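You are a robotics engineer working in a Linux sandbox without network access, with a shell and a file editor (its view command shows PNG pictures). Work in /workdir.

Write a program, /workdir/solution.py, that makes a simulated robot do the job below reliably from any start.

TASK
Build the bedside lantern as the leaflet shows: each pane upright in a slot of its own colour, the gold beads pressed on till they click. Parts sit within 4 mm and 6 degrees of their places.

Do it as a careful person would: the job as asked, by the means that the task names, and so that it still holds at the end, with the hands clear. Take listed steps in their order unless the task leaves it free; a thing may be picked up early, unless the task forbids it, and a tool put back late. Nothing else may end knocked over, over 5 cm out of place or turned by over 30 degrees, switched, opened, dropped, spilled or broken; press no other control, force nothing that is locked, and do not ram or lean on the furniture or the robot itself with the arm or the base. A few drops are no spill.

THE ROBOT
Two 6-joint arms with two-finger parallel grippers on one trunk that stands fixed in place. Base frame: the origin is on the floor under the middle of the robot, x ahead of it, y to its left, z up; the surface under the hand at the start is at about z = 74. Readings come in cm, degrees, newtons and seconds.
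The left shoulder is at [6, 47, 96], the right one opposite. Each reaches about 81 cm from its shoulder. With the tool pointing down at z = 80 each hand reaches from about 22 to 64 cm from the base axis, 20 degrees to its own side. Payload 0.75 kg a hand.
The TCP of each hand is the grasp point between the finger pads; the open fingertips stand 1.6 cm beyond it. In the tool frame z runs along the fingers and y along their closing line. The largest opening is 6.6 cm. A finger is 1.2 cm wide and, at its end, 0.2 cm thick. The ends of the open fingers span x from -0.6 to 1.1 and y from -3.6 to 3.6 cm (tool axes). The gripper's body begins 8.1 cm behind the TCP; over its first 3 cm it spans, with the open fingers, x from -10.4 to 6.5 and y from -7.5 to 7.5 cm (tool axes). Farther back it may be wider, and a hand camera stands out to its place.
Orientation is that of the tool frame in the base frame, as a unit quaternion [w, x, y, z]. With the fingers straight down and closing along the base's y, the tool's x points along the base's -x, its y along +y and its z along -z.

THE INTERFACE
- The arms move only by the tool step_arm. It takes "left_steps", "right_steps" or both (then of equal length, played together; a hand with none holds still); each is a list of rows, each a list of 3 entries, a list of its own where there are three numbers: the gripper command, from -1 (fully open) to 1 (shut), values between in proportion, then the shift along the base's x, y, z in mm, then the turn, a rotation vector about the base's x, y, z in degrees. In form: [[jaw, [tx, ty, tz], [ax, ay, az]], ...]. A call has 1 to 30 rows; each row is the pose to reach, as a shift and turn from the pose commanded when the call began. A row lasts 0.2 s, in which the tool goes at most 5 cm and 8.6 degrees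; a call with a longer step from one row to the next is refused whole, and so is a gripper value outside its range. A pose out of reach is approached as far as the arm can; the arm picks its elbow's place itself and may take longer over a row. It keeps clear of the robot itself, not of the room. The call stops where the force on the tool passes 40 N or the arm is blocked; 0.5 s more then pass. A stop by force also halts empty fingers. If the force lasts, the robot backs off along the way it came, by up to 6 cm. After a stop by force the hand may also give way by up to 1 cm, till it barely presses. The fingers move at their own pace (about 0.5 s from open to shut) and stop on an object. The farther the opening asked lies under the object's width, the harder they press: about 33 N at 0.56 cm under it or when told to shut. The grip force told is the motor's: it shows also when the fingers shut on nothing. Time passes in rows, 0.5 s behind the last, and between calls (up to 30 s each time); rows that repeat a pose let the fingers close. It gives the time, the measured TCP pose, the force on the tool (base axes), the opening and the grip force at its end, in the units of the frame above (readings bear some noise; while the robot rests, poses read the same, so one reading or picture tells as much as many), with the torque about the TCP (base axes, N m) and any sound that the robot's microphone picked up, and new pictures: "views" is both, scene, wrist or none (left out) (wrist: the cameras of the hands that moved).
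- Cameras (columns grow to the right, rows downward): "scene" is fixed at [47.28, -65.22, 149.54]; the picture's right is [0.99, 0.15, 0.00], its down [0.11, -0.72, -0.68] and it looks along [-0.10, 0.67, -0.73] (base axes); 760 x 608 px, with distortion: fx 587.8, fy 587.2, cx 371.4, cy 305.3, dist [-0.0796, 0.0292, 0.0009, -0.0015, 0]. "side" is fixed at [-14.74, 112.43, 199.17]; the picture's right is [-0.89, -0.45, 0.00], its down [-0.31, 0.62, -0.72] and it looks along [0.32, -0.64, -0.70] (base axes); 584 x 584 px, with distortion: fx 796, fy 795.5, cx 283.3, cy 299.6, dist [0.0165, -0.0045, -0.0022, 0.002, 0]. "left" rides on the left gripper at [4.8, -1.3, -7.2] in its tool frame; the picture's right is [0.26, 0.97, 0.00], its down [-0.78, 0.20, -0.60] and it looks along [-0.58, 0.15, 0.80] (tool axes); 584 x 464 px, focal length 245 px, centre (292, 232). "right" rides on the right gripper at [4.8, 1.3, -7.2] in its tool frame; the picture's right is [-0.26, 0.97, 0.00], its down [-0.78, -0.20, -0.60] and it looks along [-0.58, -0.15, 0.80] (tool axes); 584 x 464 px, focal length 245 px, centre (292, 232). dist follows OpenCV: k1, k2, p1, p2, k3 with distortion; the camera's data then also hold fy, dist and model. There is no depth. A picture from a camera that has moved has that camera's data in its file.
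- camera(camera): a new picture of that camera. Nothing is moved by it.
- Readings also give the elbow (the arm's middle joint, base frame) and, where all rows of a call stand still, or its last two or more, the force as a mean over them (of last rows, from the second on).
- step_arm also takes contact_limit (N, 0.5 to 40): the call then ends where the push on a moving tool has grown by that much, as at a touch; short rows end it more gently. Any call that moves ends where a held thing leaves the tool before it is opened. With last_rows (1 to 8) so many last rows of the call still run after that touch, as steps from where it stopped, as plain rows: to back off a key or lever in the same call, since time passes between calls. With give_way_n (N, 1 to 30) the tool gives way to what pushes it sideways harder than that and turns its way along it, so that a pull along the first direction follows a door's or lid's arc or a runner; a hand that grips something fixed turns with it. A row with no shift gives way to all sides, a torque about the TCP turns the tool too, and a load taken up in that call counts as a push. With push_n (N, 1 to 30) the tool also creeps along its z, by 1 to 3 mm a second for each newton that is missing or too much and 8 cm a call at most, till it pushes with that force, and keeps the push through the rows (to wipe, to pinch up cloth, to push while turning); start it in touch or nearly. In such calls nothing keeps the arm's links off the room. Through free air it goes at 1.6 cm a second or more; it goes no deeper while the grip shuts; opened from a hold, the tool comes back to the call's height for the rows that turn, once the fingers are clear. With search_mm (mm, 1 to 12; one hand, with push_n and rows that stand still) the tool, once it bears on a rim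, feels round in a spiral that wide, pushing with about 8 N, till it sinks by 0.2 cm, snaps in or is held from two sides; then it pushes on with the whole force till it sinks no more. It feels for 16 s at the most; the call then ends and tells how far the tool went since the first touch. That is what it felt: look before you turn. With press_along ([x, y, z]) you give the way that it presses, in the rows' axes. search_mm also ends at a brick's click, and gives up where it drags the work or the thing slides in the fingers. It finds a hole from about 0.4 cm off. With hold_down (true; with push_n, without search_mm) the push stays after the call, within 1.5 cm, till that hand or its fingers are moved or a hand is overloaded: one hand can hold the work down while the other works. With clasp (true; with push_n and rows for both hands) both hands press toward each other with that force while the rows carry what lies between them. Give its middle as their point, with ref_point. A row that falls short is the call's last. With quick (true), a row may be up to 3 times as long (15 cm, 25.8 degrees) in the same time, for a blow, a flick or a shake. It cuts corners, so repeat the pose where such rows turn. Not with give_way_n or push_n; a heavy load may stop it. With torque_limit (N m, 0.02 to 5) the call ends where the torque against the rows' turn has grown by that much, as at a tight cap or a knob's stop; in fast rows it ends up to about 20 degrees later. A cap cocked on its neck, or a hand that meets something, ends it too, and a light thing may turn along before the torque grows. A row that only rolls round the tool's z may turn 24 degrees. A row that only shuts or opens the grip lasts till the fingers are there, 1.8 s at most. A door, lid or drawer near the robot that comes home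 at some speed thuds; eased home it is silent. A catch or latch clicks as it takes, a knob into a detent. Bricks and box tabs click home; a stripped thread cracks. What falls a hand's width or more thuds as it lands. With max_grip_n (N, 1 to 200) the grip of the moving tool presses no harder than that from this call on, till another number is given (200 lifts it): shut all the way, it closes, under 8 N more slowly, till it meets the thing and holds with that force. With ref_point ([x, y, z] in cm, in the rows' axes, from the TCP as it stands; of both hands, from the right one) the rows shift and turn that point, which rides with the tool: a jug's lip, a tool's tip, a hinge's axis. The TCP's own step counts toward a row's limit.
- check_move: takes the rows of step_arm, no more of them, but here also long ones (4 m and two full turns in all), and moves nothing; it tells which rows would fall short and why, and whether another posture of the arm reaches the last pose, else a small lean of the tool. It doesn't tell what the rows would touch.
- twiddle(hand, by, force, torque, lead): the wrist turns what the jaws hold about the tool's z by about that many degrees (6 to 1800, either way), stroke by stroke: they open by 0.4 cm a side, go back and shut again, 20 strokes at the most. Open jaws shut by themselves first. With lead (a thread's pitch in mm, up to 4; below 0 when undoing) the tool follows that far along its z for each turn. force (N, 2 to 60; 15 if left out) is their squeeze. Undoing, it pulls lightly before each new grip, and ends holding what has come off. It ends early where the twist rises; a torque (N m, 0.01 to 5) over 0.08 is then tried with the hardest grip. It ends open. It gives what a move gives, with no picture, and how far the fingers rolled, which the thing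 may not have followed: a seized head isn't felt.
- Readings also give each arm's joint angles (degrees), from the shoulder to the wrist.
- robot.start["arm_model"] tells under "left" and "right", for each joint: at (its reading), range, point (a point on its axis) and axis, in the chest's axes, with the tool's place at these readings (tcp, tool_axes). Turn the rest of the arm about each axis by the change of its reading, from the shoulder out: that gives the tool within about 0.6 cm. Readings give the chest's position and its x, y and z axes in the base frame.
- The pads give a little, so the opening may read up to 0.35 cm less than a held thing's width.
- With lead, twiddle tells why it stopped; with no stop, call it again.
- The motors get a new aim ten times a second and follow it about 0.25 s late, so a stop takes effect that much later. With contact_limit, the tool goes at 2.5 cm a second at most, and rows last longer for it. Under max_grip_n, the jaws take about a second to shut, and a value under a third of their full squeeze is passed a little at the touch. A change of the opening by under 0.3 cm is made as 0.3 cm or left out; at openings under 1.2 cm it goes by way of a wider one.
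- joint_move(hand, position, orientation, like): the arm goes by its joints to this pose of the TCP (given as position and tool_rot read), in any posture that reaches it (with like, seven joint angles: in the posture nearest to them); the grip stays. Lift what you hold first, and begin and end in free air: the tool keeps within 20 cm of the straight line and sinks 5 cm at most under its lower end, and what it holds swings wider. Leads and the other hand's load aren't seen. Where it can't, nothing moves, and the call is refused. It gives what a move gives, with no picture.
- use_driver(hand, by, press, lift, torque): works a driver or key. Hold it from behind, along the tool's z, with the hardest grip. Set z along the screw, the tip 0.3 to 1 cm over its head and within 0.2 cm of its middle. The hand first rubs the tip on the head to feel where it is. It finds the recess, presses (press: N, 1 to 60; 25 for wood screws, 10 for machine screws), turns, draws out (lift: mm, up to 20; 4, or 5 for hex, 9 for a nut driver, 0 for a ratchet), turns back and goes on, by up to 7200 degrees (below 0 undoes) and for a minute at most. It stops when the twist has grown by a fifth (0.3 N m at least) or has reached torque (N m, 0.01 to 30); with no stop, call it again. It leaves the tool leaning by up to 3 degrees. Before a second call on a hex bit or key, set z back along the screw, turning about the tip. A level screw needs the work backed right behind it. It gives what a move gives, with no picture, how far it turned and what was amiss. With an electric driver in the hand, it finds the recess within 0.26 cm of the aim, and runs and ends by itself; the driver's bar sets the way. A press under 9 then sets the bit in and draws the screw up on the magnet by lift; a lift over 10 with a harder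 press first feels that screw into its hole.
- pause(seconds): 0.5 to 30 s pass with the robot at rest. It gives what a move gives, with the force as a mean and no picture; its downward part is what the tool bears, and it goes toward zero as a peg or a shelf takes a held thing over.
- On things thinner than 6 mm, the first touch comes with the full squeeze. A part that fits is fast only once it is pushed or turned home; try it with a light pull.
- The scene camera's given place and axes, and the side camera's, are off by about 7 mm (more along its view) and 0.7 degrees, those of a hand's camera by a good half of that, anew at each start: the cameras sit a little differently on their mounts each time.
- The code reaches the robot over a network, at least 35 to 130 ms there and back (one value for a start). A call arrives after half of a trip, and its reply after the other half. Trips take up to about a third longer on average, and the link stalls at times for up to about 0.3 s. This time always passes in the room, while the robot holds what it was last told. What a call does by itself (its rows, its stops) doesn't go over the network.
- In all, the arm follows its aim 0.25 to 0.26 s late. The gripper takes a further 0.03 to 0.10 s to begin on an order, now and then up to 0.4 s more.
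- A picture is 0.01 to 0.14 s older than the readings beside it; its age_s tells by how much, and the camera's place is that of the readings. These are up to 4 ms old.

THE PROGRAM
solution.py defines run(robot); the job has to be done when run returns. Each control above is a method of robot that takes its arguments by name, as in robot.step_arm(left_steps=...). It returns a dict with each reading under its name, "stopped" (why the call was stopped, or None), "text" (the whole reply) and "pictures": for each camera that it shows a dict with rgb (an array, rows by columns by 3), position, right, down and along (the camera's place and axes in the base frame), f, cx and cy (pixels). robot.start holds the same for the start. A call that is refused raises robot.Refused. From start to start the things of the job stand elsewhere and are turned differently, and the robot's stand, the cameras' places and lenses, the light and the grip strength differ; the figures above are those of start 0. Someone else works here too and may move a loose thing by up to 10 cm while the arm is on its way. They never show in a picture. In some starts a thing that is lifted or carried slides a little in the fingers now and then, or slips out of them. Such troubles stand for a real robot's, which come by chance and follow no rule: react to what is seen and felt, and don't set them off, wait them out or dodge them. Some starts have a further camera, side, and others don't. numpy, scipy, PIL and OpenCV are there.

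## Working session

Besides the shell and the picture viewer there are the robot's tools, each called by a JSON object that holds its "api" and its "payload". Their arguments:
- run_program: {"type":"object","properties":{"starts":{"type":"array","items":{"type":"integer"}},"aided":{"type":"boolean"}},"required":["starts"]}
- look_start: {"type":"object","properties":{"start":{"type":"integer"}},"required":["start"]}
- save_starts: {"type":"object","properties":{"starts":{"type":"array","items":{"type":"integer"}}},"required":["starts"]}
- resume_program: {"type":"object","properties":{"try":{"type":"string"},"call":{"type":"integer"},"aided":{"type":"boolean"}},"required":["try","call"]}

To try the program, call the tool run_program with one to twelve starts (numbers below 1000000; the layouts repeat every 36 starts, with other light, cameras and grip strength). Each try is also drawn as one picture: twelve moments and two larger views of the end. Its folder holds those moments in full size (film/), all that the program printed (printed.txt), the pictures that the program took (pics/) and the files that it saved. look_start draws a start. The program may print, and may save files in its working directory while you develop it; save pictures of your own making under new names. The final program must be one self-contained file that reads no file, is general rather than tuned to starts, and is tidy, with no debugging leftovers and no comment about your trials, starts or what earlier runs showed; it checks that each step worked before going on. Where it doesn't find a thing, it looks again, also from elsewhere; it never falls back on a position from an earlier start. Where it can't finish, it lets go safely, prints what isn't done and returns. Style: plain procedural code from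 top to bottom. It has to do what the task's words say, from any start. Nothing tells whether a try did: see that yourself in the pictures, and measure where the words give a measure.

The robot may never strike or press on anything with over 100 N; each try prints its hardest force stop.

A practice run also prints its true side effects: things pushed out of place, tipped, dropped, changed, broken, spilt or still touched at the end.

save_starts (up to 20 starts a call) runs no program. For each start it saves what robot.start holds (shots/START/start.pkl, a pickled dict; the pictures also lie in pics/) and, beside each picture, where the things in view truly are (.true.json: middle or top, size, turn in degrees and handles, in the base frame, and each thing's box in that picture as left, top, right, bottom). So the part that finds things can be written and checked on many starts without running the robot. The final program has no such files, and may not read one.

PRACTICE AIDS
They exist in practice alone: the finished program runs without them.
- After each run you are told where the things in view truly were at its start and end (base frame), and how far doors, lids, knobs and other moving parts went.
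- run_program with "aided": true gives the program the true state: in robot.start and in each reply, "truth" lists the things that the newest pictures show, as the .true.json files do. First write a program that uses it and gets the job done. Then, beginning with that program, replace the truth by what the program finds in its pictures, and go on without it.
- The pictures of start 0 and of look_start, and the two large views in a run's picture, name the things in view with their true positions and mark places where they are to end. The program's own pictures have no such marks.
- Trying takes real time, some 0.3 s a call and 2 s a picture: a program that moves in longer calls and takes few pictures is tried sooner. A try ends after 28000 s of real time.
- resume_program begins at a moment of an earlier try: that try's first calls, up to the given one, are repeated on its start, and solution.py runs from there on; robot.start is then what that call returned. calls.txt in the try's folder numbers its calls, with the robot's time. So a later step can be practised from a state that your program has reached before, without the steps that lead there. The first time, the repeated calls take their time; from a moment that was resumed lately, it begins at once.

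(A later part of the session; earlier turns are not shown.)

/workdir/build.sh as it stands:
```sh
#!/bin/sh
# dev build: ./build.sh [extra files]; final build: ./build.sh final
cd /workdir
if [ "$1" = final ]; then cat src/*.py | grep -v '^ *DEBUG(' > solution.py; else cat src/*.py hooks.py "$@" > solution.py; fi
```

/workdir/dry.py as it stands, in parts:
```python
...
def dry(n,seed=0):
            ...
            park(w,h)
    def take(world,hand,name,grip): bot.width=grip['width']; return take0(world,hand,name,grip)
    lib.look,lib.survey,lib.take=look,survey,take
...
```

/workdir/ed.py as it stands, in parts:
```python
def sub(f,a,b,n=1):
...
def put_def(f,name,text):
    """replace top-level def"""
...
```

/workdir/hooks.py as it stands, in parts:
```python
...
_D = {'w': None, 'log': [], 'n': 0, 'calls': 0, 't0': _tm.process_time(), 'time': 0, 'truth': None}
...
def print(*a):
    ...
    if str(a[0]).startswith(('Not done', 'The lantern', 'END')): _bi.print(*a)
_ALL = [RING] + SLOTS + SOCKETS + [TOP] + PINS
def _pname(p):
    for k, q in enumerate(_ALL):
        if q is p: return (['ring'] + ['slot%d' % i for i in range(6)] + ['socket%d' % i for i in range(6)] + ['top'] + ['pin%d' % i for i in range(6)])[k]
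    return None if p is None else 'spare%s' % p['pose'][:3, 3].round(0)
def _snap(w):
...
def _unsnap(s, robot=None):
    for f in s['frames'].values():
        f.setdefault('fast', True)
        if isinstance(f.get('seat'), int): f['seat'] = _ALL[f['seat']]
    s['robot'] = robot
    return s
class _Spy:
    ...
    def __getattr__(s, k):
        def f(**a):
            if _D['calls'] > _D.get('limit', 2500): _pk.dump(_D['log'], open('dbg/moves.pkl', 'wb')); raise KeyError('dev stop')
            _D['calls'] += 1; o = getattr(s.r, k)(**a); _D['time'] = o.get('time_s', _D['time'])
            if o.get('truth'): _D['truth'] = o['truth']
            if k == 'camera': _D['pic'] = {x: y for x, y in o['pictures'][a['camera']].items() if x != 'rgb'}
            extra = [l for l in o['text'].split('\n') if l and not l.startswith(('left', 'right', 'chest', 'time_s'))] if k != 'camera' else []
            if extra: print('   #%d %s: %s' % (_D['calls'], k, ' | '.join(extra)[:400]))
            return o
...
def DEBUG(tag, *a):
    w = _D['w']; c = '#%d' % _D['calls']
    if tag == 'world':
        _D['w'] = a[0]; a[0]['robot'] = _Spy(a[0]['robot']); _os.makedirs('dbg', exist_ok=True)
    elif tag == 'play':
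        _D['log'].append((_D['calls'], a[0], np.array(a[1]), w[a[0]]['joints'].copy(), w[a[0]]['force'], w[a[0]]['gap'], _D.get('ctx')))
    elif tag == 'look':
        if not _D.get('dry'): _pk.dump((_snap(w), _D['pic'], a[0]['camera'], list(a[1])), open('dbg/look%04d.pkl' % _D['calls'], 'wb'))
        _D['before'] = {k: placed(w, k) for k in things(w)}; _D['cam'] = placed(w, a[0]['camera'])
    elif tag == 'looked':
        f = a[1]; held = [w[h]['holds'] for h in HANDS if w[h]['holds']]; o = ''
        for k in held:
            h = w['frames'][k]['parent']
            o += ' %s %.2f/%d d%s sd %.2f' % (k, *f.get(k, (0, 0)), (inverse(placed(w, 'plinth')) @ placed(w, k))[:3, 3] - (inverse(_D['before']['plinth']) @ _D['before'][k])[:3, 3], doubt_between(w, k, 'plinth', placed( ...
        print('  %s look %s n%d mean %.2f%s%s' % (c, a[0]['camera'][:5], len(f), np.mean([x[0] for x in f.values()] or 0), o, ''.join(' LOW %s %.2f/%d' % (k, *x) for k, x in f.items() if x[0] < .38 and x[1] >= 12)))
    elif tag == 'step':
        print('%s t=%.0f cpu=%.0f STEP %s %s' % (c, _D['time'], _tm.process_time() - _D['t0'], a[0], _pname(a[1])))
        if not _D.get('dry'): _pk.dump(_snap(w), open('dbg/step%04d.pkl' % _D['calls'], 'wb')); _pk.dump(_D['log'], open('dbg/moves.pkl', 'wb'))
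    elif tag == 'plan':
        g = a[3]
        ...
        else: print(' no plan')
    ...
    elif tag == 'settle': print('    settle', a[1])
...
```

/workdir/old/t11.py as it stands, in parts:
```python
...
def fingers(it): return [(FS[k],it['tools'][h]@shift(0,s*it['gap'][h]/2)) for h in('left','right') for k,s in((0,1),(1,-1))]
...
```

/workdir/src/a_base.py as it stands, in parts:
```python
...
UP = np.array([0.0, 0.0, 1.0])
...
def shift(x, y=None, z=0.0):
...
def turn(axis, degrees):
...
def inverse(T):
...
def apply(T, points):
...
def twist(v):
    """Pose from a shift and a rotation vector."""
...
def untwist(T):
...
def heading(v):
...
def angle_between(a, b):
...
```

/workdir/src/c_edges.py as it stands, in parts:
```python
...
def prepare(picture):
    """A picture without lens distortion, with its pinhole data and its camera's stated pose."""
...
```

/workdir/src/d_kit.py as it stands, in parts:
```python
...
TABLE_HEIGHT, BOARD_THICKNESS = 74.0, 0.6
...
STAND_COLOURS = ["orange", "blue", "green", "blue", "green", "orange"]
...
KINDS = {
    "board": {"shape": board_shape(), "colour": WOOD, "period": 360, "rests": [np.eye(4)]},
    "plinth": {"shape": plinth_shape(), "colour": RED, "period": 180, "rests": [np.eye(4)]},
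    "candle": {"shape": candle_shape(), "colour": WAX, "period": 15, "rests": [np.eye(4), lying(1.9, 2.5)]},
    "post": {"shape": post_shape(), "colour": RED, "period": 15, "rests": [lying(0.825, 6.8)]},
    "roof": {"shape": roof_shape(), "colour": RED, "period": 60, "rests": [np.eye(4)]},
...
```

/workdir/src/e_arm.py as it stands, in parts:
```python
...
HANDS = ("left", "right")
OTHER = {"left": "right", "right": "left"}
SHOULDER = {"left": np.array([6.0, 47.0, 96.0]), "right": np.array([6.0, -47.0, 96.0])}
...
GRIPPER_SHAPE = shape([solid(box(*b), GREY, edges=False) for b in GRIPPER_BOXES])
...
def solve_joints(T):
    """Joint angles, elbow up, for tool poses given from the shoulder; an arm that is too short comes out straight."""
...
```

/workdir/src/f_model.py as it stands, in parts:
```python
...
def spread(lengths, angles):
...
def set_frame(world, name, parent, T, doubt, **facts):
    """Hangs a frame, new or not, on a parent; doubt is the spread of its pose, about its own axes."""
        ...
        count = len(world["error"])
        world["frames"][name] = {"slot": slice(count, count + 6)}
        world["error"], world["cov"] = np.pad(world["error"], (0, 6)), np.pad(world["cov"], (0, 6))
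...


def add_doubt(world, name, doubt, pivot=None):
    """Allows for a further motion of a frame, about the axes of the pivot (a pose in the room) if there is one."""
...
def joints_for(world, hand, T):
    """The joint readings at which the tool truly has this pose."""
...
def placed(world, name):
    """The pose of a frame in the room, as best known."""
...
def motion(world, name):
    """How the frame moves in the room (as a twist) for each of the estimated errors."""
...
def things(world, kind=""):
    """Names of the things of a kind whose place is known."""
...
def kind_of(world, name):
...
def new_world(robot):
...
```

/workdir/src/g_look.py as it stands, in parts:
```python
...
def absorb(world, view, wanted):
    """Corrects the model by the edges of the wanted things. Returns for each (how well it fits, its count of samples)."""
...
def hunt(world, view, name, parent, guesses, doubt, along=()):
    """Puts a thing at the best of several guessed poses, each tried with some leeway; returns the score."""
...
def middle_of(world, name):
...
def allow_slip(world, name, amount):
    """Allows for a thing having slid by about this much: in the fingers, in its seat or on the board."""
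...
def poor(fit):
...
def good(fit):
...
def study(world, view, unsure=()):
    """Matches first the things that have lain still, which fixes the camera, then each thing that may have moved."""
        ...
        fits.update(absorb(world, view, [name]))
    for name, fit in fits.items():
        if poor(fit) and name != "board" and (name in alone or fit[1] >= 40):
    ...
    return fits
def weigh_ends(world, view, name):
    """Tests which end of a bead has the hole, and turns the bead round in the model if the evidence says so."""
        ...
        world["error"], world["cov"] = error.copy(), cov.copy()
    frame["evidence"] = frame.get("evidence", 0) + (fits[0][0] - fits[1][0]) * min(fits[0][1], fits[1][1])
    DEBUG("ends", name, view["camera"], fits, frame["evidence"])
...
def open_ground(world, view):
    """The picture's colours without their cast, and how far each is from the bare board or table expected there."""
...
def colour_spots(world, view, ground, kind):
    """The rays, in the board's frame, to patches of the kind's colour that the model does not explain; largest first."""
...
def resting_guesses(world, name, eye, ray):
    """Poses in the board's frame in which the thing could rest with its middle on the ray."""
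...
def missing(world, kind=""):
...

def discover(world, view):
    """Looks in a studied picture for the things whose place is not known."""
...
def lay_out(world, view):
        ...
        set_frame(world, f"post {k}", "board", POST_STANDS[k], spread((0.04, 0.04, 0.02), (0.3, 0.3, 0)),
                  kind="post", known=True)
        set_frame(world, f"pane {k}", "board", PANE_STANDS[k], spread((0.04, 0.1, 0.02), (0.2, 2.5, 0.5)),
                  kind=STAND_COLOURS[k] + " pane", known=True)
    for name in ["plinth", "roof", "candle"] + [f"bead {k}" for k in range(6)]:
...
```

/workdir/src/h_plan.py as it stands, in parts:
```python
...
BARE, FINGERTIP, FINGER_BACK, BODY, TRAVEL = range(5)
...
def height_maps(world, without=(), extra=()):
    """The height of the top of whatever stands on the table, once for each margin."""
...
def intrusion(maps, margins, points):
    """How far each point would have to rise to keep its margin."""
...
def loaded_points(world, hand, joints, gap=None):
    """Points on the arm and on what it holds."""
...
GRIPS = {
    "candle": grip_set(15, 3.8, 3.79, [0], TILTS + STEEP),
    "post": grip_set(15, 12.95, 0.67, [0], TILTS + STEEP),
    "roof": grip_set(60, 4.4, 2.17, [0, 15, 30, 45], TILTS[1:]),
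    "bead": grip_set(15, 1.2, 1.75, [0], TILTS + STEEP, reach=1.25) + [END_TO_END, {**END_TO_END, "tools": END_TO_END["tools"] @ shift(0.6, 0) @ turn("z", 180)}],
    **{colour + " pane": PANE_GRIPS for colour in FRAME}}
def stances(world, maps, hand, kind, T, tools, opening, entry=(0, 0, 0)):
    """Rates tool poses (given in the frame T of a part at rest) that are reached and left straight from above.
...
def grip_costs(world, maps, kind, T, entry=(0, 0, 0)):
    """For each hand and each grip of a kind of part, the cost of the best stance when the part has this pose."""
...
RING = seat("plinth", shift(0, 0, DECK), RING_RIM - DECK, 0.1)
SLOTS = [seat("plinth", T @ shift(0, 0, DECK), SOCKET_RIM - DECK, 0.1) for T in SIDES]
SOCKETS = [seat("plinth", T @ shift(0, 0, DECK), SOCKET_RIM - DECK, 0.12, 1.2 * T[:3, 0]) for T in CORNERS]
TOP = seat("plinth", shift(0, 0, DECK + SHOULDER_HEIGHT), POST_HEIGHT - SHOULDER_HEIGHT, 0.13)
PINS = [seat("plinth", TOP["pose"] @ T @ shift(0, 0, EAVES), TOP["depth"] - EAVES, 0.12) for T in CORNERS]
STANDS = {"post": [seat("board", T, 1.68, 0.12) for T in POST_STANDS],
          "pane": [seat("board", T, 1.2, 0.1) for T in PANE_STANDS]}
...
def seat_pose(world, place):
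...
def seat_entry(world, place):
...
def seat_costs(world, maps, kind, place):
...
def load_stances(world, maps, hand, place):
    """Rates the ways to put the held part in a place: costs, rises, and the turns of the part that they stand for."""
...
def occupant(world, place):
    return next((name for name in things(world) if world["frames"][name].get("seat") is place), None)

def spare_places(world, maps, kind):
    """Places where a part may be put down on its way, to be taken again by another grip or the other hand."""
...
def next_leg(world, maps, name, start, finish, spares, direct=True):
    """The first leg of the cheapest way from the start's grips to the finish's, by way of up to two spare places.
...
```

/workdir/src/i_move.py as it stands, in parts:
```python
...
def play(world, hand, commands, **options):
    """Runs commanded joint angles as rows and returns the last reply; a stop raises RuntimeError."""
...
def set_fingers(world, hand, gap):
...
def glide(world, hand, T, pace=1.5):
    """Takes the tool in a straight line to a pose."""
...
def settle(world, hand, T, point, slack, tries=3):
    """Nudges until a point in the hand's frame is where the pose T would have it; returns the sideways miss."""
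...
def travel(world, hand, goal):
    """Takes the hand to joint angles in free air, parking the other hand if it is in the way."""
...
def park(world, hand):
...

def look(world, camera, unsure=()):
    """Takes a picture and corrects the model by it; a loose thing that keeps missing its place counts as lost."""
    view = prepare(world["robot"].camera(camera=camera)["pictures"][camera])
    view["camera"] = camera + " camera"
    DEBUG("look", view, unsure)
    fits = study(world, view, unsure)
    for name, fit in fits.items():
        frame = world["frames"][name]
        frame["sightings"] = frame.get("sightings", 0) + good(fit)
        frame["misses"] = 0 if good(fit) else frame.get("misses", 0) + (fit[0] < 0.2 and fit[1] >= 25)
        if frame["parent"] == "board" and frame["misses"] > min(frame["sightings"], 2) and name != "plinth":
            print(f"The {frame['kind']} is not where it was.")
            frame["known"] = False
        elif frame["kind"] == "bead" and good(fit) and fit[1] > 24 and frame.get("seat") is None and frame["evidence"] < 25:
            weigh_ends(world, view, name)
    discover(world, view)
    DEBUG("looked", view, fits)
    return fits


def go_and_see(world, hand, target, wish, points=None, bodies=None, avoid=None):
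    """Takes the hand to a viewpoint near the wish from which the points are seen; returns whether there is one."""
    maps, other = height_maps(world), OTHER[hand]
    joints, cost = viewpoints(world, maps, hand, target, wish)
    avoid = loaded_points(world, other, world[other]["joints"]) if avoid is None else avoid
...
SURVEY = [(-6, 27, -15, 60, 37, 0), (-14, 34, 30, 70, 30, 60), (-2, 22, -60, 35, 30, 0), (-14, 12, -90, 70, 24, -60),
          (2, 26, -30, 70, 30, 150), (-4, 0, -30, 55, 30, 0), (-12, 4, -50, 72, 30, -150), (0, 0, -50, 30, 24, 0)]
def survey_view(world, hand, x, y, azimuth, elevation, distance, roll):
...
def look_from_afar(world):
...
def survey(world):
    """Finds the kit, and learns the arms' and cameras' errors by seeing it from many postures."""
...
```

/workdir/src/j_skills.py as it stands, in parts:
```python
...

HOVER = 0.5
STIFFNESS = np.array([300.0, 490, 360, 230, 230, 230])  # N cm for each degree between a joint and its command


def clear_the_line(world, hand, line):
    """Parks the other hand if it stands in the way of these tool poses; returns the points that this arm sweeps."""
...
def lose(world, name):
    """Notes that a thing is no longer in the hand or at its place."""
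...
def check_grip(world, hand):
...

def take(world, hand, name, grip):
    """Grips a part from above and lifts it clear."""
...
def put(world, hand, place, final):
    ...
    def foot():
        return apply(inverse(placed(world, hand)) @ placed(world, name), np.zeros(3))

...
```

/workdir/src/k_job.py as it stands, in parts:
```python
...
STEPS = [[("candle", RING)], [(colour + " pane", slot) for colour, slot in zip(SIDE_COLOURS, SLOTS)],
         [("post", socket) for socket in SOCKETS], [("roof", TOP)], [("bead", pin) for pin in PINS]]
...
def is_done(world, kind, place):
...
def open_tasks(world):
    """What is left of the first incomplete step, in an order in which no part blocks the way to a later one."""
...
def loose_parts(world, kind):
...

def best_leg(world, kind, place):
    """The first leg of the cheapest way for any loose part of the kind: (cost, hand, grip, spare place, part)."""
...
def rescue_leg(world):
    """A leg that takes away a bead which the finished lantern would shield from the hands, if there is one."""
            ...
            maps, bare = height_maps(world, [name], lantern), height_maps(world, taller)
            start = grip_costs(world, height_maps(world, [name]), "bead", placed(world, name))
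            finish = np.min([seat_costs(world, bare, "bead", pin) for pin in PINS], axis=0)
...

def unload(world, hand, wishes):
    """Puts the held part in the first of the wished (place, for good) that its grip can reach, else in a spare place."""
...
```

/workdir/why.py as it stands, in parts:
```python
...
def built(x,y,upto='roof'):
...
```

```bash
cd /workdir && cat > tmp.py <<'E'
from ed import *
sub('g_look.py','''                  kind="post", known=True)''','''                  kind="post", known=True, seat=STANDS["post"][k])''')
sub('g_look.py','''kind=STAND_COLOURS[k] + " pane", known=True)''','''kind=STAND_COLOURS[k] + " pane", known=True, seat=STANDS["pane"][k])''')
sub('f_model.py','''world["frames"][name] = {"slot": slice(count, count + 6)}''','''world["frames"][name] = {"slot": slice(count, count + 6), "seat": None, "fast": False, "sightings": 0, "misses": 0,
                                 "evidence": 0, "rightings": 0, "shunned": 0}''')
put_def('g_look.py','discover','''
def remember(world):
    return world["error"].copy(), world["cov"].copy(), {name: dict(frame) for name, frame in world["frames"].items()}


def restore(world, memory):
    world["error"], world["cov"] = memory[:2]
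    for name, frame in memory[2].items():
        world["frames"][name].update(frame)


def confirm(world, view, name, parent, guesses, doubt):
    """Accepts the best of the guessed poses for a missing thing if the picture bears it out; returns whether it does."""
    before = remember(world)
    score = hunt(world, view, name, parent, guesses, doubt)
    fit, count = absorb(world, view, [name]).get(name, (0, 0))
    middles = np.array([apply(placed(world, other), middle_of(world, other)) for other in things(world, world["frames"][name]["kind"])])
    twins = np.linalg.norm(middles - apply(placed(world, name), middle_of(world, name)), axis=1) < 1.5
    DEBUG(name, view["camera"], score, fit, count, apply(placed(world, name), middle_of(world, name)))
    if count >= 14 and (score + fit) / 2 > 0.36 + 1.2 / np.sqrt(count) and twins.sum() == 1:
        world["frames"][name].update(sightings=0, misses=0)
        return True
    restore(world, before)
    return False


def discover(world, view):
    """Looks in a studied picture for the things whose place is not known: in their last seats, then by their colours."""
    for name in missing(world):
        frame = world["frames"][name]
        if frame["seat"] is not None and occupant(world, frame["seat"]) is None:
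            confirm(world, view, name, frame["parent"], [frame["pose"]], spread(0.1, (2, 3, 1)))
    ground = None
    for kind in dict.fromkeys(world["frames"][name]["kind"] for name in missing(world)):
        if kind == "bead" and missing(world, "plinth") + missing(world, "roof"):
            continue
        ground = ground or open_ground(world, view)
        leeway = 0.3 + 0.12 * np.ptp(KINDS[kind]["shape"]["points"], axis=0).max()
        for eye, ray in colour_spots(world, view, ground, kind)[:8]:
            for name in missing(world, kind)[:1]:
                guesses = resting_guesses(world, name, eye, ray)
                if confirm(world, view, name, "board", guesses, spread((leeway, leeway, 0.03), (0.3, 0.3, 10))):
                    world["frames"][name].update(seat=None, evidence=0)
                    ground = open_ground(world, view)


def follow_plinth(world, view):
    """Looks for the plinth, with all that stands on it, round the place where it was."""
    def on_board():
        return inverse(placed(world, "board")) @ placed(world, "plinth")

    before, riders = remember(world), [name for name in things(world) if world["frames"][name]["parent"] == "plinth"]
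    guesses = [shift(x, y) @ on_board() for x in range(-9, 10, 3) for y in range(-9, 10, 3)]
    hunt(world, view, "plinth", "board", guesses, spread((1.3, 1.3, 0.03), (0.3, 0.3, 12)), riders)
    guesses = on_board() @ turn("z", np.arange(0, 360, 60))
    hunt(world, view, "plinth", "board", guesses, spread((0.3, 0.3, 0.03), (0.3, 0.3, 3)), riders)
    fit = absorb(world, view, ["plinth", *riders]).get("plinth")
    DEBUG("plinth", view["camera"], 0, *(fit or (0, 0)), placed(world, "plinth")[:3, 3])
    if good(fit) and fit[1] >= 60:
        print("The plinth has been moved.")
        world["frames"]["plinth"]["misses"] = 0
    else:
        restore(world, before)
''')
put_def('i_move.py','look','''
def look(world, camera, unsure=()):
    """Takes a picture and corrects the model by it; a thing that keeps missing its place counts as lost."""
    view = prepare(world["robot"].camera(camera=camera)["pictures"][camera])
    view["camera"] = camera + " camera"
    DEBUG("look", view, unsure)
    fits = study(world, view, unsure)
    for name, fit in sorted(fits.items(), key=lambda item: item[0] != "plinth"):
        frame = world["frames"][name]
        is_missed = fit[0] < 0.2 and fit[1] >= 25 and not (frame["parent"] == "plinth" and poor(fits.get("plinth")))
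        frame["sightings"] += good(fit)
        frame["misses"] = 0 if good(fit) else frame["misses"] + is_missed
        if name == "plinth":
            if poor(fit) and fit[1] >= 60:
                follow_plinth(world, view)
        elif frame["parent"] in ("board", "plinth") and frame["misses"] > min(frame["sightings"], 2):
            print(f"The {frame['kind']} is not where it was.")
            frame["known"] = False
        elif frame["kind"] == "bead" and good(fit) and fit[1] > 24 and frame["seat"] is None and frame["evidence"] < 25:
            weigh_ends(world, view, name)
    discover(world, view)
    DEBUG("looked", view, fits)
    return fits
''')
sub('i_move.py','for name, fit in sorted(fits.items(), key=lambda item: item[0] != "plinth"):','for name, fit in fits.items():')
sub('g_look.py','frame["evidence"] = frame.get("evidence", 0) + (fits','frame["evidence"] += (fits')
put_def('i_move.py','search','''
def lost(world):
    return missing(world) + ["plinth"] * (world["frames"]["plinth"]["misses"] > 0)


def search(world):
    """Looks for lost things: from afar with the arms out of the way, then closely where they were, then everywhere."""
    if not lost(world):
        return
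    for hand in HANDS:
        park(world, hand)
    look_from_afar(world)
    for name in lost(world):
        last = apply(placed(world, name), middle_of(world, name)) * (1, 1, 0) + (TABLE_HEIGHT + 2) * UP
        for hand in sorted(HANDS, key=lambda hand: np.linalg.norm(SHOULDER[hand] - last)):
            for swing, elevation in ((0, 72), (50, 45), (-50, 45)):
                wish = (heading(last - SHOULDER[hand]) + swing, elevation, 30, 0)
                if name in lost(world) and go_and_see(world, hand, last, wish):
                    look(world, hand)
            park(world, hand)
    for hand in HANDS:
        for wish in SURVEY:
            if lost(world):
                survey_view(world, hand, *wish)
        park(world, hand)
''')
sub('h_plan.py','world["frames"][name].get("seat") is place','world["frames"][name]["seat"] is place')
s=open('src/j_skills.py').read(); s=s[:s.index('def take(')]+'''def grasp(world, hand, name, grip):
    """Comes down on a part and grips it; returns how far the hand must rise before it can travel."""
    kind, start = world["frames"][name]["kind"], placed(world, name)
    cost, rise = stances(world, height_maps(world, [name]), hand, kind, start, grip["tools"], grip["opening"])
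    tool, rise = grip["tools"][cost.argmin()], max(rise[cost.argmin()], 5.0)
    line = shift(np.linspace(0, rise, 4)[:, None] * UP) @ start @ tool
    clear_the_line(world, hand, line)
    set_fingers(world, hand, grip["opening"])
    travel(world, hand, joints_for(world, hand, line[-1]))
    for height, leeway in ((4.0, 0.3), (0.0, 0.1)):
        glide(world, hand, shift(height * UP) @ placed(world, name) @ tool)
        allow_slip(world, name, leeway)
        fit = look(world, hand, [name]).get(name)
        if poor(fit) or name in missing(world):
            world["frames"][name]["known"] = False
            raise RuntimeError(f"the {kind} is not where it was")
        change = untwist(inverse(start) @ placed(world, name))
        if np.linalg.norm(change[:3]) > 0.8 or np.linalg.norm(change[3:]) > 15:
            raise RuntimeError(f"the {kind} lies otherwise than it seemed")
    settle(world, hand, placed(world, name) @ tool, apply(inverse(tool), grip["point"]), 0.12)
    set_fingers(world, hand, 0)
    pads = placed(world, hand) @ shift(apply(inverse(tool), grip["point"]))
    ideal = placed(world, hand) @ inverse(tool)
    askew = untwist(inverse(pads) @ placed(world, name) @ inverse(ideal) @ pads) * (1, 0, 1, 0, 1, 0)
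    held = inverse(placed(world, hand)) @ pads @ twist(askew) @ inverse(pads) @ ideal
    set_frame(world, name, hand, held, spread(0.04, 0.5), seat=None, fast=False)
    world[hand].update(holds=name, grip=grip, failed=[])
    check_grip(world, hand)
    return rise


def take(world, hand, name, grip):
    rise = grasp(world, hand, name, grip)
    glide(world, hand, shift(rise * UP) @ placed(world, hand))
    see_load(world, hand, 0.25)


def see_load(world, hand, slip):
    """Checks that the part is still held and measures how it sits in the fingers."""
    check_grip(world, hand)
    allow_slip(world, world[hand]["holds"], slip)
    return look(world, hand).get(world[hand]["holds"])


def foot(world, hand):
    """The foot of the held part, in the hand's frame."""
    return (inverse(placed(world, hand)) @ placed(world, world[hand]["holds"]))[:3, 3]


def tool_at(world, hand, height):
    """The tool's pose when the held part is this high over the place that it is bound for."""
    arm = world[hand]
    seated = seat_pose(world, arm["place"]) @ arm["turn"]
    return shift(height * UP) @ seated @ inverse(placed(world, arm["holds"])) @ placed(world, hand)


def post_watcher(world, hand, swept):
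    """Takes the other hand's camera to where it sees the held part go into its seat, across the fingers' plane."""
    name, place = world[hand]["holds"], world[hand]["place"]
    hover = tool_at(world, hand, place["depth"] + HOVER)
    points = seat_pose(world, place)[:3, 3] + (place["depth"] + HOVER + np.linspace(0, 2 * middle_of(world, name)[2], 5))[:, None] * UP
    bodies = [(kind_of(world, other)["shape"], placed(world, other)) for other in things(world) if other != name]
    wish = (heading(hover[:3, 1]) + np.array([0, 180]), 30, 17, 0)
    return go_and_see(world, OTHER[hand], points[1], wish, points, bodies + [(GRIPPER_SHAPE, hover)], swept)


def aim(world, hand, cameras):
    """Brings the held part's foot over the mouth of its seat, looking and correcting by turns."""
    place = world[hand]["place"]
    height = place["depth"] + HOVER
    glide(world, hand, tool_at(world, hand, height))
    for _ in range(3):
        settle(world, hand, tool_at(world, hand, height), foot(world, hand), place["slack"])
        check_grip(world, hand)
        allow_slip(world, world[hand]["holds"], 0.02)
        for camera in cameras:
            look(world, camera)
        if settle(world, hand, tool_at(world, hand, height), foot(world, hand), place["slack"], 0) < 1.3 * place["slack"]:
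            break


def lower(world, hand, end):
    """Lowers the part in steps until its foot is this high over its seat; returns whether it went that far."""
    depth, point = world[hand]["place"]["depth"], foot(world, hand)
    for height in np.linspace(max(depth - 0.1, end), end, int((depth - end) / 0.65) + 2):
        glide(world, hand, tool_at(world, hand, height), 0.4)
        miss = apply(placed(world, hand), point) - apply(tool_at(world, hand, height), point)
        DEBUG("lower", hand, height, miss)
        if miss[2] > 0.38 and height + miss[2] > max(end, 0.2) + 0.1:
            return False
    return True


def press(world, hand):
    """Presses straight down, harder and harder, until a click is heard; returns whether there was one."""
    glide(world, hand, tool_at(world, hand, 0.1), 0.3)
    start, point = solve_joints(world[hand]["command"]), foot(world, hand)
    slopes = motion(world, hand)[:, world["frames"][hand + " joints"]["slot"]]
    lever = np.degrees(slopes[2] + np.radians(np.cross(slopes[3:].T, apply(placed(world, hand), point))[:, 2]))
    for force in range(4, 33, 4):
        reply = play(world, hand, [start - force * lever / STIFFNESS] * 2)
        DEBUG("press", hand, force, apply(placed(world, hand), point) - apply(tool_at(world, hand, 0), point), reply)
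        if "click" in reply["text"]:
            break
    play(world, hand, [start - 0.5 * force * lever / STIFFNESS, start])
    return "click" in reply["text"]


def let_go(world, hand, rise, cameras, fast):
    """Opens the fingers, takes the hand up, and checks that the part has stayed."""
    arm = world[hand]
    name, place = arm["holds"], arm["place"]
    set_fingers(world, hand, arm["grip"]["opening"])
    arm["holds"] = None
    set_frame(world, name, place["parent"], place["pose"] @ arm["turn"], spread((0.05, 0.08, 0.05 if fast else 0.3), (1.0, 2.5, 0.5)),
              seat=place, fast=fast, shunned=0)
    allow_slip(world, "plinth", 0.05)
    glide(world, hand, shift(max(rise - place["depth"], 4) * UP) @ placed(world, hand))
    fits = [look(world, camera, [name]).get(name) for camera in cameras]
    DEBUG("put", name, place)
    if not any(map(good, fits)) and any(map(poor, fits)):
        world["frames"][name]["known"] = False
        raise RuntimeError(f"the {world['frames'][name]['kind']} did not stay in its place")


def put(world, hand, place, final):
    """Carries the held part to a place, lowers it in under the eyes of both hands' cameras and lets go."""
    name = world[hand]["holds"]
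    kind, depth, start = world["frames"][name]["kind"], place["depth"], seat_pose(world, place)
    cost, rise, turns = load_stances(world, height_maps(world), hand, place)
    world[hand].update(place=place, turn=turns[cost.argmin()])
    rise, entry = rise[cost.argmin()], seat_entry(world, place)
    line = shift(np.linspace(0, 1, 4)[:, None] * (entry + rise * UP)) @ tool_at(world, hand, 0)
    swept = clear_the_line(world, hand, line)
    travel(world, hand, joints_for(world, hand, line[-1]))
    cameras = [OTHER[hand], hand] if depth and post_watcher(world, hand, swept) else [hand]
    allow_slip(world, "plinth", 0.1)
    see_load(world, hand, 0.25)
    look(world, cameras[0])
    if "plinth" in lost(world) or np.linalg.norm((seat_pose(world, place) - start)[:3, 3]) > 1:
        raise RuntimeError("the plinth is not where it was")
    glide(world, hand, shift(0.4 * entry) @ tool_at(world, hand, depth + HOVER + 0.8))
    for _ in range(4):
        aim(world, hand, cameras)
        if lower(world, hand, RELEASE.get(kind.split()[-1], -0.1) if depth else -0.1):
            return let_go(world, hand, rise, cameras, kind != "bead" or final and press(world, hand))
        print(f"The {kind} met the rim; aiming again.")
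        allow_slip(world, name, 0.15)
        allow_slip(world, "plinth", 0.05)
    glide(world, hand, shift(entry) @ tool_at(world, hand, rise))
    raise RuntimeError(f"the {kind} does not go in")


def straighten(world, hand, name, grip):
    """Takes a pane that leans in its slot, holds it upright and lets it down again."""
    frame = world["frames"][name]
    world[hand].update(place=frame["seat"], turn=inverse(frame["seat"]["pose"]) @ frame["pose"])
    rise = grasp(world, hand, name, grip)
    glide(world, hand, tool_at(world, hand, RELEASE["pane"]), 0.3)
    settle(world, hand, tool_at(world, hand, RELEASE["pane"]), grip["point"] * 0, 0.12)
    let_go(world, hand, rise, [hand], True)
'''
s=s.replace('''HOVER = 0.5
''','''HOVER = 0.5
RELEASE = {"pane": 0.4, "bead": 0.6}  # lowering ends this high: a pane lands more squarely by itself, a bead has to be pressed
''').replace('grip["point"] * 0','np.zeros(3)')
open('src/j_skills.py','w').write(s)

put_def('k_job.py','best_leg','''
def start_costs(world, maps, name):
    """The costs of the grips on a part where it is, with what has been learnt from failed tries."""
    frame = world["frames"][name]
    return grip_costs(world, maps, frame["kind"], placed(world, name)) + frame["shunned"]


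def best_leg(world, kind, place):
    """The first leg of the cheapest way for any loose part of the kind: (cost, hand, grip, spare place, part)."""
    legs = [(np.inf, None, None, None, None)]
    for detours in (False, True):
        for name in loose_parts(world, kind) if legs[0][0] > 4 else []:
            maps = height_maps(world, [name])
            start, finish = start_costs(world, maps, name), seat_costs(world, maps, kind, place)
            legs.append((*next_leg(world, maps, name, start, finish, spare_places(world, maps, kind) * detours), name))
        legs.sort(key=lambda leg: leg[0])
    return legs[0]
''')
sub('k_job.py','''start = grip_costs(world, height_maps(world, [name]), "bead", placed(world, name))''','''start = start_costs(world, height_maps(world, [name]), name)''')
s=open('src/k_job.py').read(); s=s[:s.index('def unload(')]+'''def righting_leg(world):
    """A leg that takes hold of a pane which leans in its slot, if there is one."""
    for name in filter(None, (occupant(world, slot) for slot in SLOTS)):
        frame = world["frames"][name]
        lean = angle_between(placed(world, name)[:3, 2], placed(world, "plinth")[:3, 2])
        if lean > 3.2 and frame["rightings"] < 3 and is_done(world, frame["kind"], frame["seat"]):
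            costs = start_costs(world, height_maps(world, [name]), name)
            leg = next_leg(world, None, name, costs, costs, [])
            if leg[0] < 12:
                return *leg, name
    return None


def unload(world, hand, wishes):
    """Puts the held part in the first of the wished (place, for good) that its grip can reach, else in a spare place."""
    arm, maps = world[hand], height_maps(world)
    kind = world["frames"][arm["holds"]]["kind"]

    def cost(place):
        return load_stances(world, maps, hand, place)[0].min() + place["toll"]

    for place, final in wishes + [(place, False) for place in sorted(spare_places(world, maps, kind), key=cost)]:
        failures = sum(np.allclose(place["pose"], T) for T in arm["failed"])
        if failures < 2 and occupant(world, place) is None and np.isfinite(cost(place)):
            arm["failed"].append(place["pose"])
            return put(world, hand, place, final)
    raise RuntimeError(f"there is nowhere to put the {kind}")


def shun(world, hand, name, grip):
    """Makes a grip dearer for the next plan, and like grips a little, in case it fails."""
    frame = world["frames"][name]
    same = np.array([other is grip for other in GRIPS[frame["kind"]]])
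    frame["shunned"] = frame["shunned"] + np.outer(np.array(HANDS) == hand, 0.5 + same)


def advance(world):
    """Moves one part by one leg of its way; returns whether there was a way."""
    for name in things(world, "pane"):
        add_doubt(world, name, spread(0, (0, 1.0, 0)) * (world["frames"][name]["seat"] is not None))
    look(world, "scene")
    search(world)
    tasks = open_tasks(world)
    for hand in HANDS:
        if world[hand]["holds"]:
            kind = world["frames"][world[hand]["holds"]]["kind"]
            unload(world, hand, [(place, True) for part, place in tasks if part == kind])
            return True
    leg = righting_leg(world)
    if leg:
        _, hand, grip, _, name = leg
        DEBUG("plan", name, leg[0], hand, grip, world["frames"][name]["seat"])
        world["frames"][name]["rightings"] += 1
        straighten(world, hand, name, grip)
        return True
    leg, wishes = rescue_leg(world), []
    for kind, place in tasks if leg is None else []:
        leg = best_leg(world, kind, place)
        wishes = [(place, True)] + [(other, True) for part, other in tasks if part == kind]
        if np.isfinite(leg[0]):
            break
    if leg is None or not np.isfinite(leg[0]):
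        return False
    cost, hand, grip, spare, name = leg
    DEBUG("plan", name, cost, hand, grip, spare or wishes[0][0])
    shun(world, hand, name, grip)
    take(world, hand, name, grip)
    unload(world, hand, [(spare, False)] if spare else wishes)
    return True


def back_off(world):
    """After trouble: notes what has left the fingers and takes the hands straight up until they are clear."""
    for hand in HANDS:
        if world[hand]["holds"] and world[hand]["gap"] < max(world[hand]["grip"]["width"] - 0.6, 0.15):
            lose(world, world[hand]["holds"])
        if world[hand]["holds"] is None and world[hand]["jaw"] == 1:
            set_fingers(world, hand, world[hand]["grip"]["opening"])
        depth = intrusion(height_maps(world), TRAVEL, loaded_points(world, hand, world[hand]["joints"])).max()
        if depth > 0.3:
            glide(world, hand, shift(min(depth + 0.5, 6) * UP) @ placed(world, hand))


def attempt(world, action, *arguments):
    """Runs an action and returns its result; after trouble, reports it and returns None."""
    try:
        return action(world, *arguments)
    except (RuntimeError, world["robot"].Refused) as trouble:
        print(f"Trouble: {trouble}.")
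        return None


def run(robot):
    world = new_world(robot)
    DEBUG("world", world)
    survey(world)
    troubles = 0
    for _ in range(70):
        DEBUG("step", *(open_tasks(world) or [("check", None)])[0])
        moved = attempt(world, advance)
        if moved is None:
            troubles += 1
            attempt(world, back_off)
        if moved is False or troubles > 14:
            break
    for hand in HANDS:
        attempt(world, park, hand)
    left_over = [kind for step in STEPS for kind, place in step if not is_done(world, kind, place)]
    print("Not done: " + ", ".join(left_over) + "." if left_over else "The lantern is built.")
    DEBUG("end")
'''
open('src/k_job.py','w').write(s)
sub('./hooks.py','''_ALL = [RING] + SLOTS + SOCKETS + [TOP] + PINS''','''_ALL = [RING] + SLOTS + SOCKETS + [TOP] + PINS + STANDS['post'] + STANDS['pane']''')
sub('./hooks.py','''['pin%d' % i for i in range(6)])[k]''','''['pin%d' % i for i in range(6)] + ['stand%d' % (i % 6) for i in range(12)])[k]''')
sub('./hooks.py','''        f.setdefault('fast', True)
''','''        for k, v in dict(fast=True, seat=None, sightings=0, misses=0, evidence=0, rightings=0, shunned=0).items(): f.setdefault(k, v)
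''')
sub('./hooks.py','''        if not _D.get('dry'): _pk.dump(_snap(w), open('dbg/step''','''        if not _D.get('dry') and not missing(w, 'plinth'):
            o = ''
            for sl in SLOTS:
                k = occupant(w, sl); c0 = apply(seat_pose(w, sl), (0, 0, 5.8))
                tt = [t['tilt'] for t in _D.get('seen', []) if 'pane' in t['name'] and np.linalg.norm(c0 - t['centre']) < 2.5]
                o += '     . ' if k is None else ' %4.1f/%s' % (np.degrees((inverse(seat_pose(w, sl)) @ placed(w, k))[0, 2]), tt[0] if tt else '?')
            if o.strip(' .'): print('   leans t=%4.0f' % _D['time'], o)
        if not _D.get('dry'): _pk.dump(_snap(w), open('dbg/step''')
sub('./hooks.py','''            if o.get('truth'): _D['truth'] = o['truth']
''','''            if o.get('truth'): _D['truth'] = o['truth']; _D['seen'] = o['truth'] + [t for t in _D.get('seen', []) if all(np.linalg.norm(np.subtract(t['centre'], u['centre'])) > 1.5 for u in o['truth'])]
''')
sub('./lg.sh','\\|press "','\\|press \\|leans"')
sub('./dry.py','def take(world,hand,name,grip): bot.width=grip[\'width\']; return take0','def take(world,hand,name,grip): bot.width=grip[\'width\']; return take0')
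E
python3 tmp.py && grep -n '"fast"\|\.get("seat")' src/*.py | cut -c1-160; time sh dall.sh 0 7 10 26 35 18
```

```text
src/f_model.py:16:        world["frames"][name] = {"slot": slice(count, count + 6), "seat": None, "fast": False, "sightings": 0, "misses": 0,
src/k_job.py:12:    return frame.get("kind") == kind and frame["fast"]
0 23 trouble 0 [] ['END t=885'] bel15:3>pin2 bel-117e:8>spare[ ber120:11>spare[
7 7 trouble 0 ['Not done: green pane, post, post, post, post, post, post, roof, bead, bead, bead, bead, bead, bead.'] ['END t=328'] pal45:7>slot3 pal45:26>slot1 par68:22>slot0 pal30:6>slot2 pal52:18>slot4
10 22 trouble 0 [] ['END t=884'] pal45:4>slot1 pal30:3>slot2 pal-60:5>slot4 ber-60:18>pin3 ber-75:18>pin2
26 2 trouble 0 ['Not done: blue pane, green pane, blue pane, orange pane, green pane, post, post, post, post, post, post, roof, bead, bead, bead, bead, bead, bead.'] ['END t=158'] pal52:6>slot1
35 9 trouble 0 ['Not done: orange pane, orange pane, green pane, post, post, post, post, post, post, roof, bead, bead, bead, bead, bead, bead.'] ['END t=411'] pal52:10>slot2 par45:6>slot3 pal52:79>slot2 par45:64>slot5 par52:51>slot4 par60:28>slot1 par68:21>slot0 pal52:6>slot2
18 21 trouble 0 [] ['END t=833'] ber75:4>pin3 ber-90:4>pin2
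real	1m11.706s
user	1m55.249s
sys	0m0.974s
```

```bash
cd /workdir && ./build.sh
```

```text
(no output)
```

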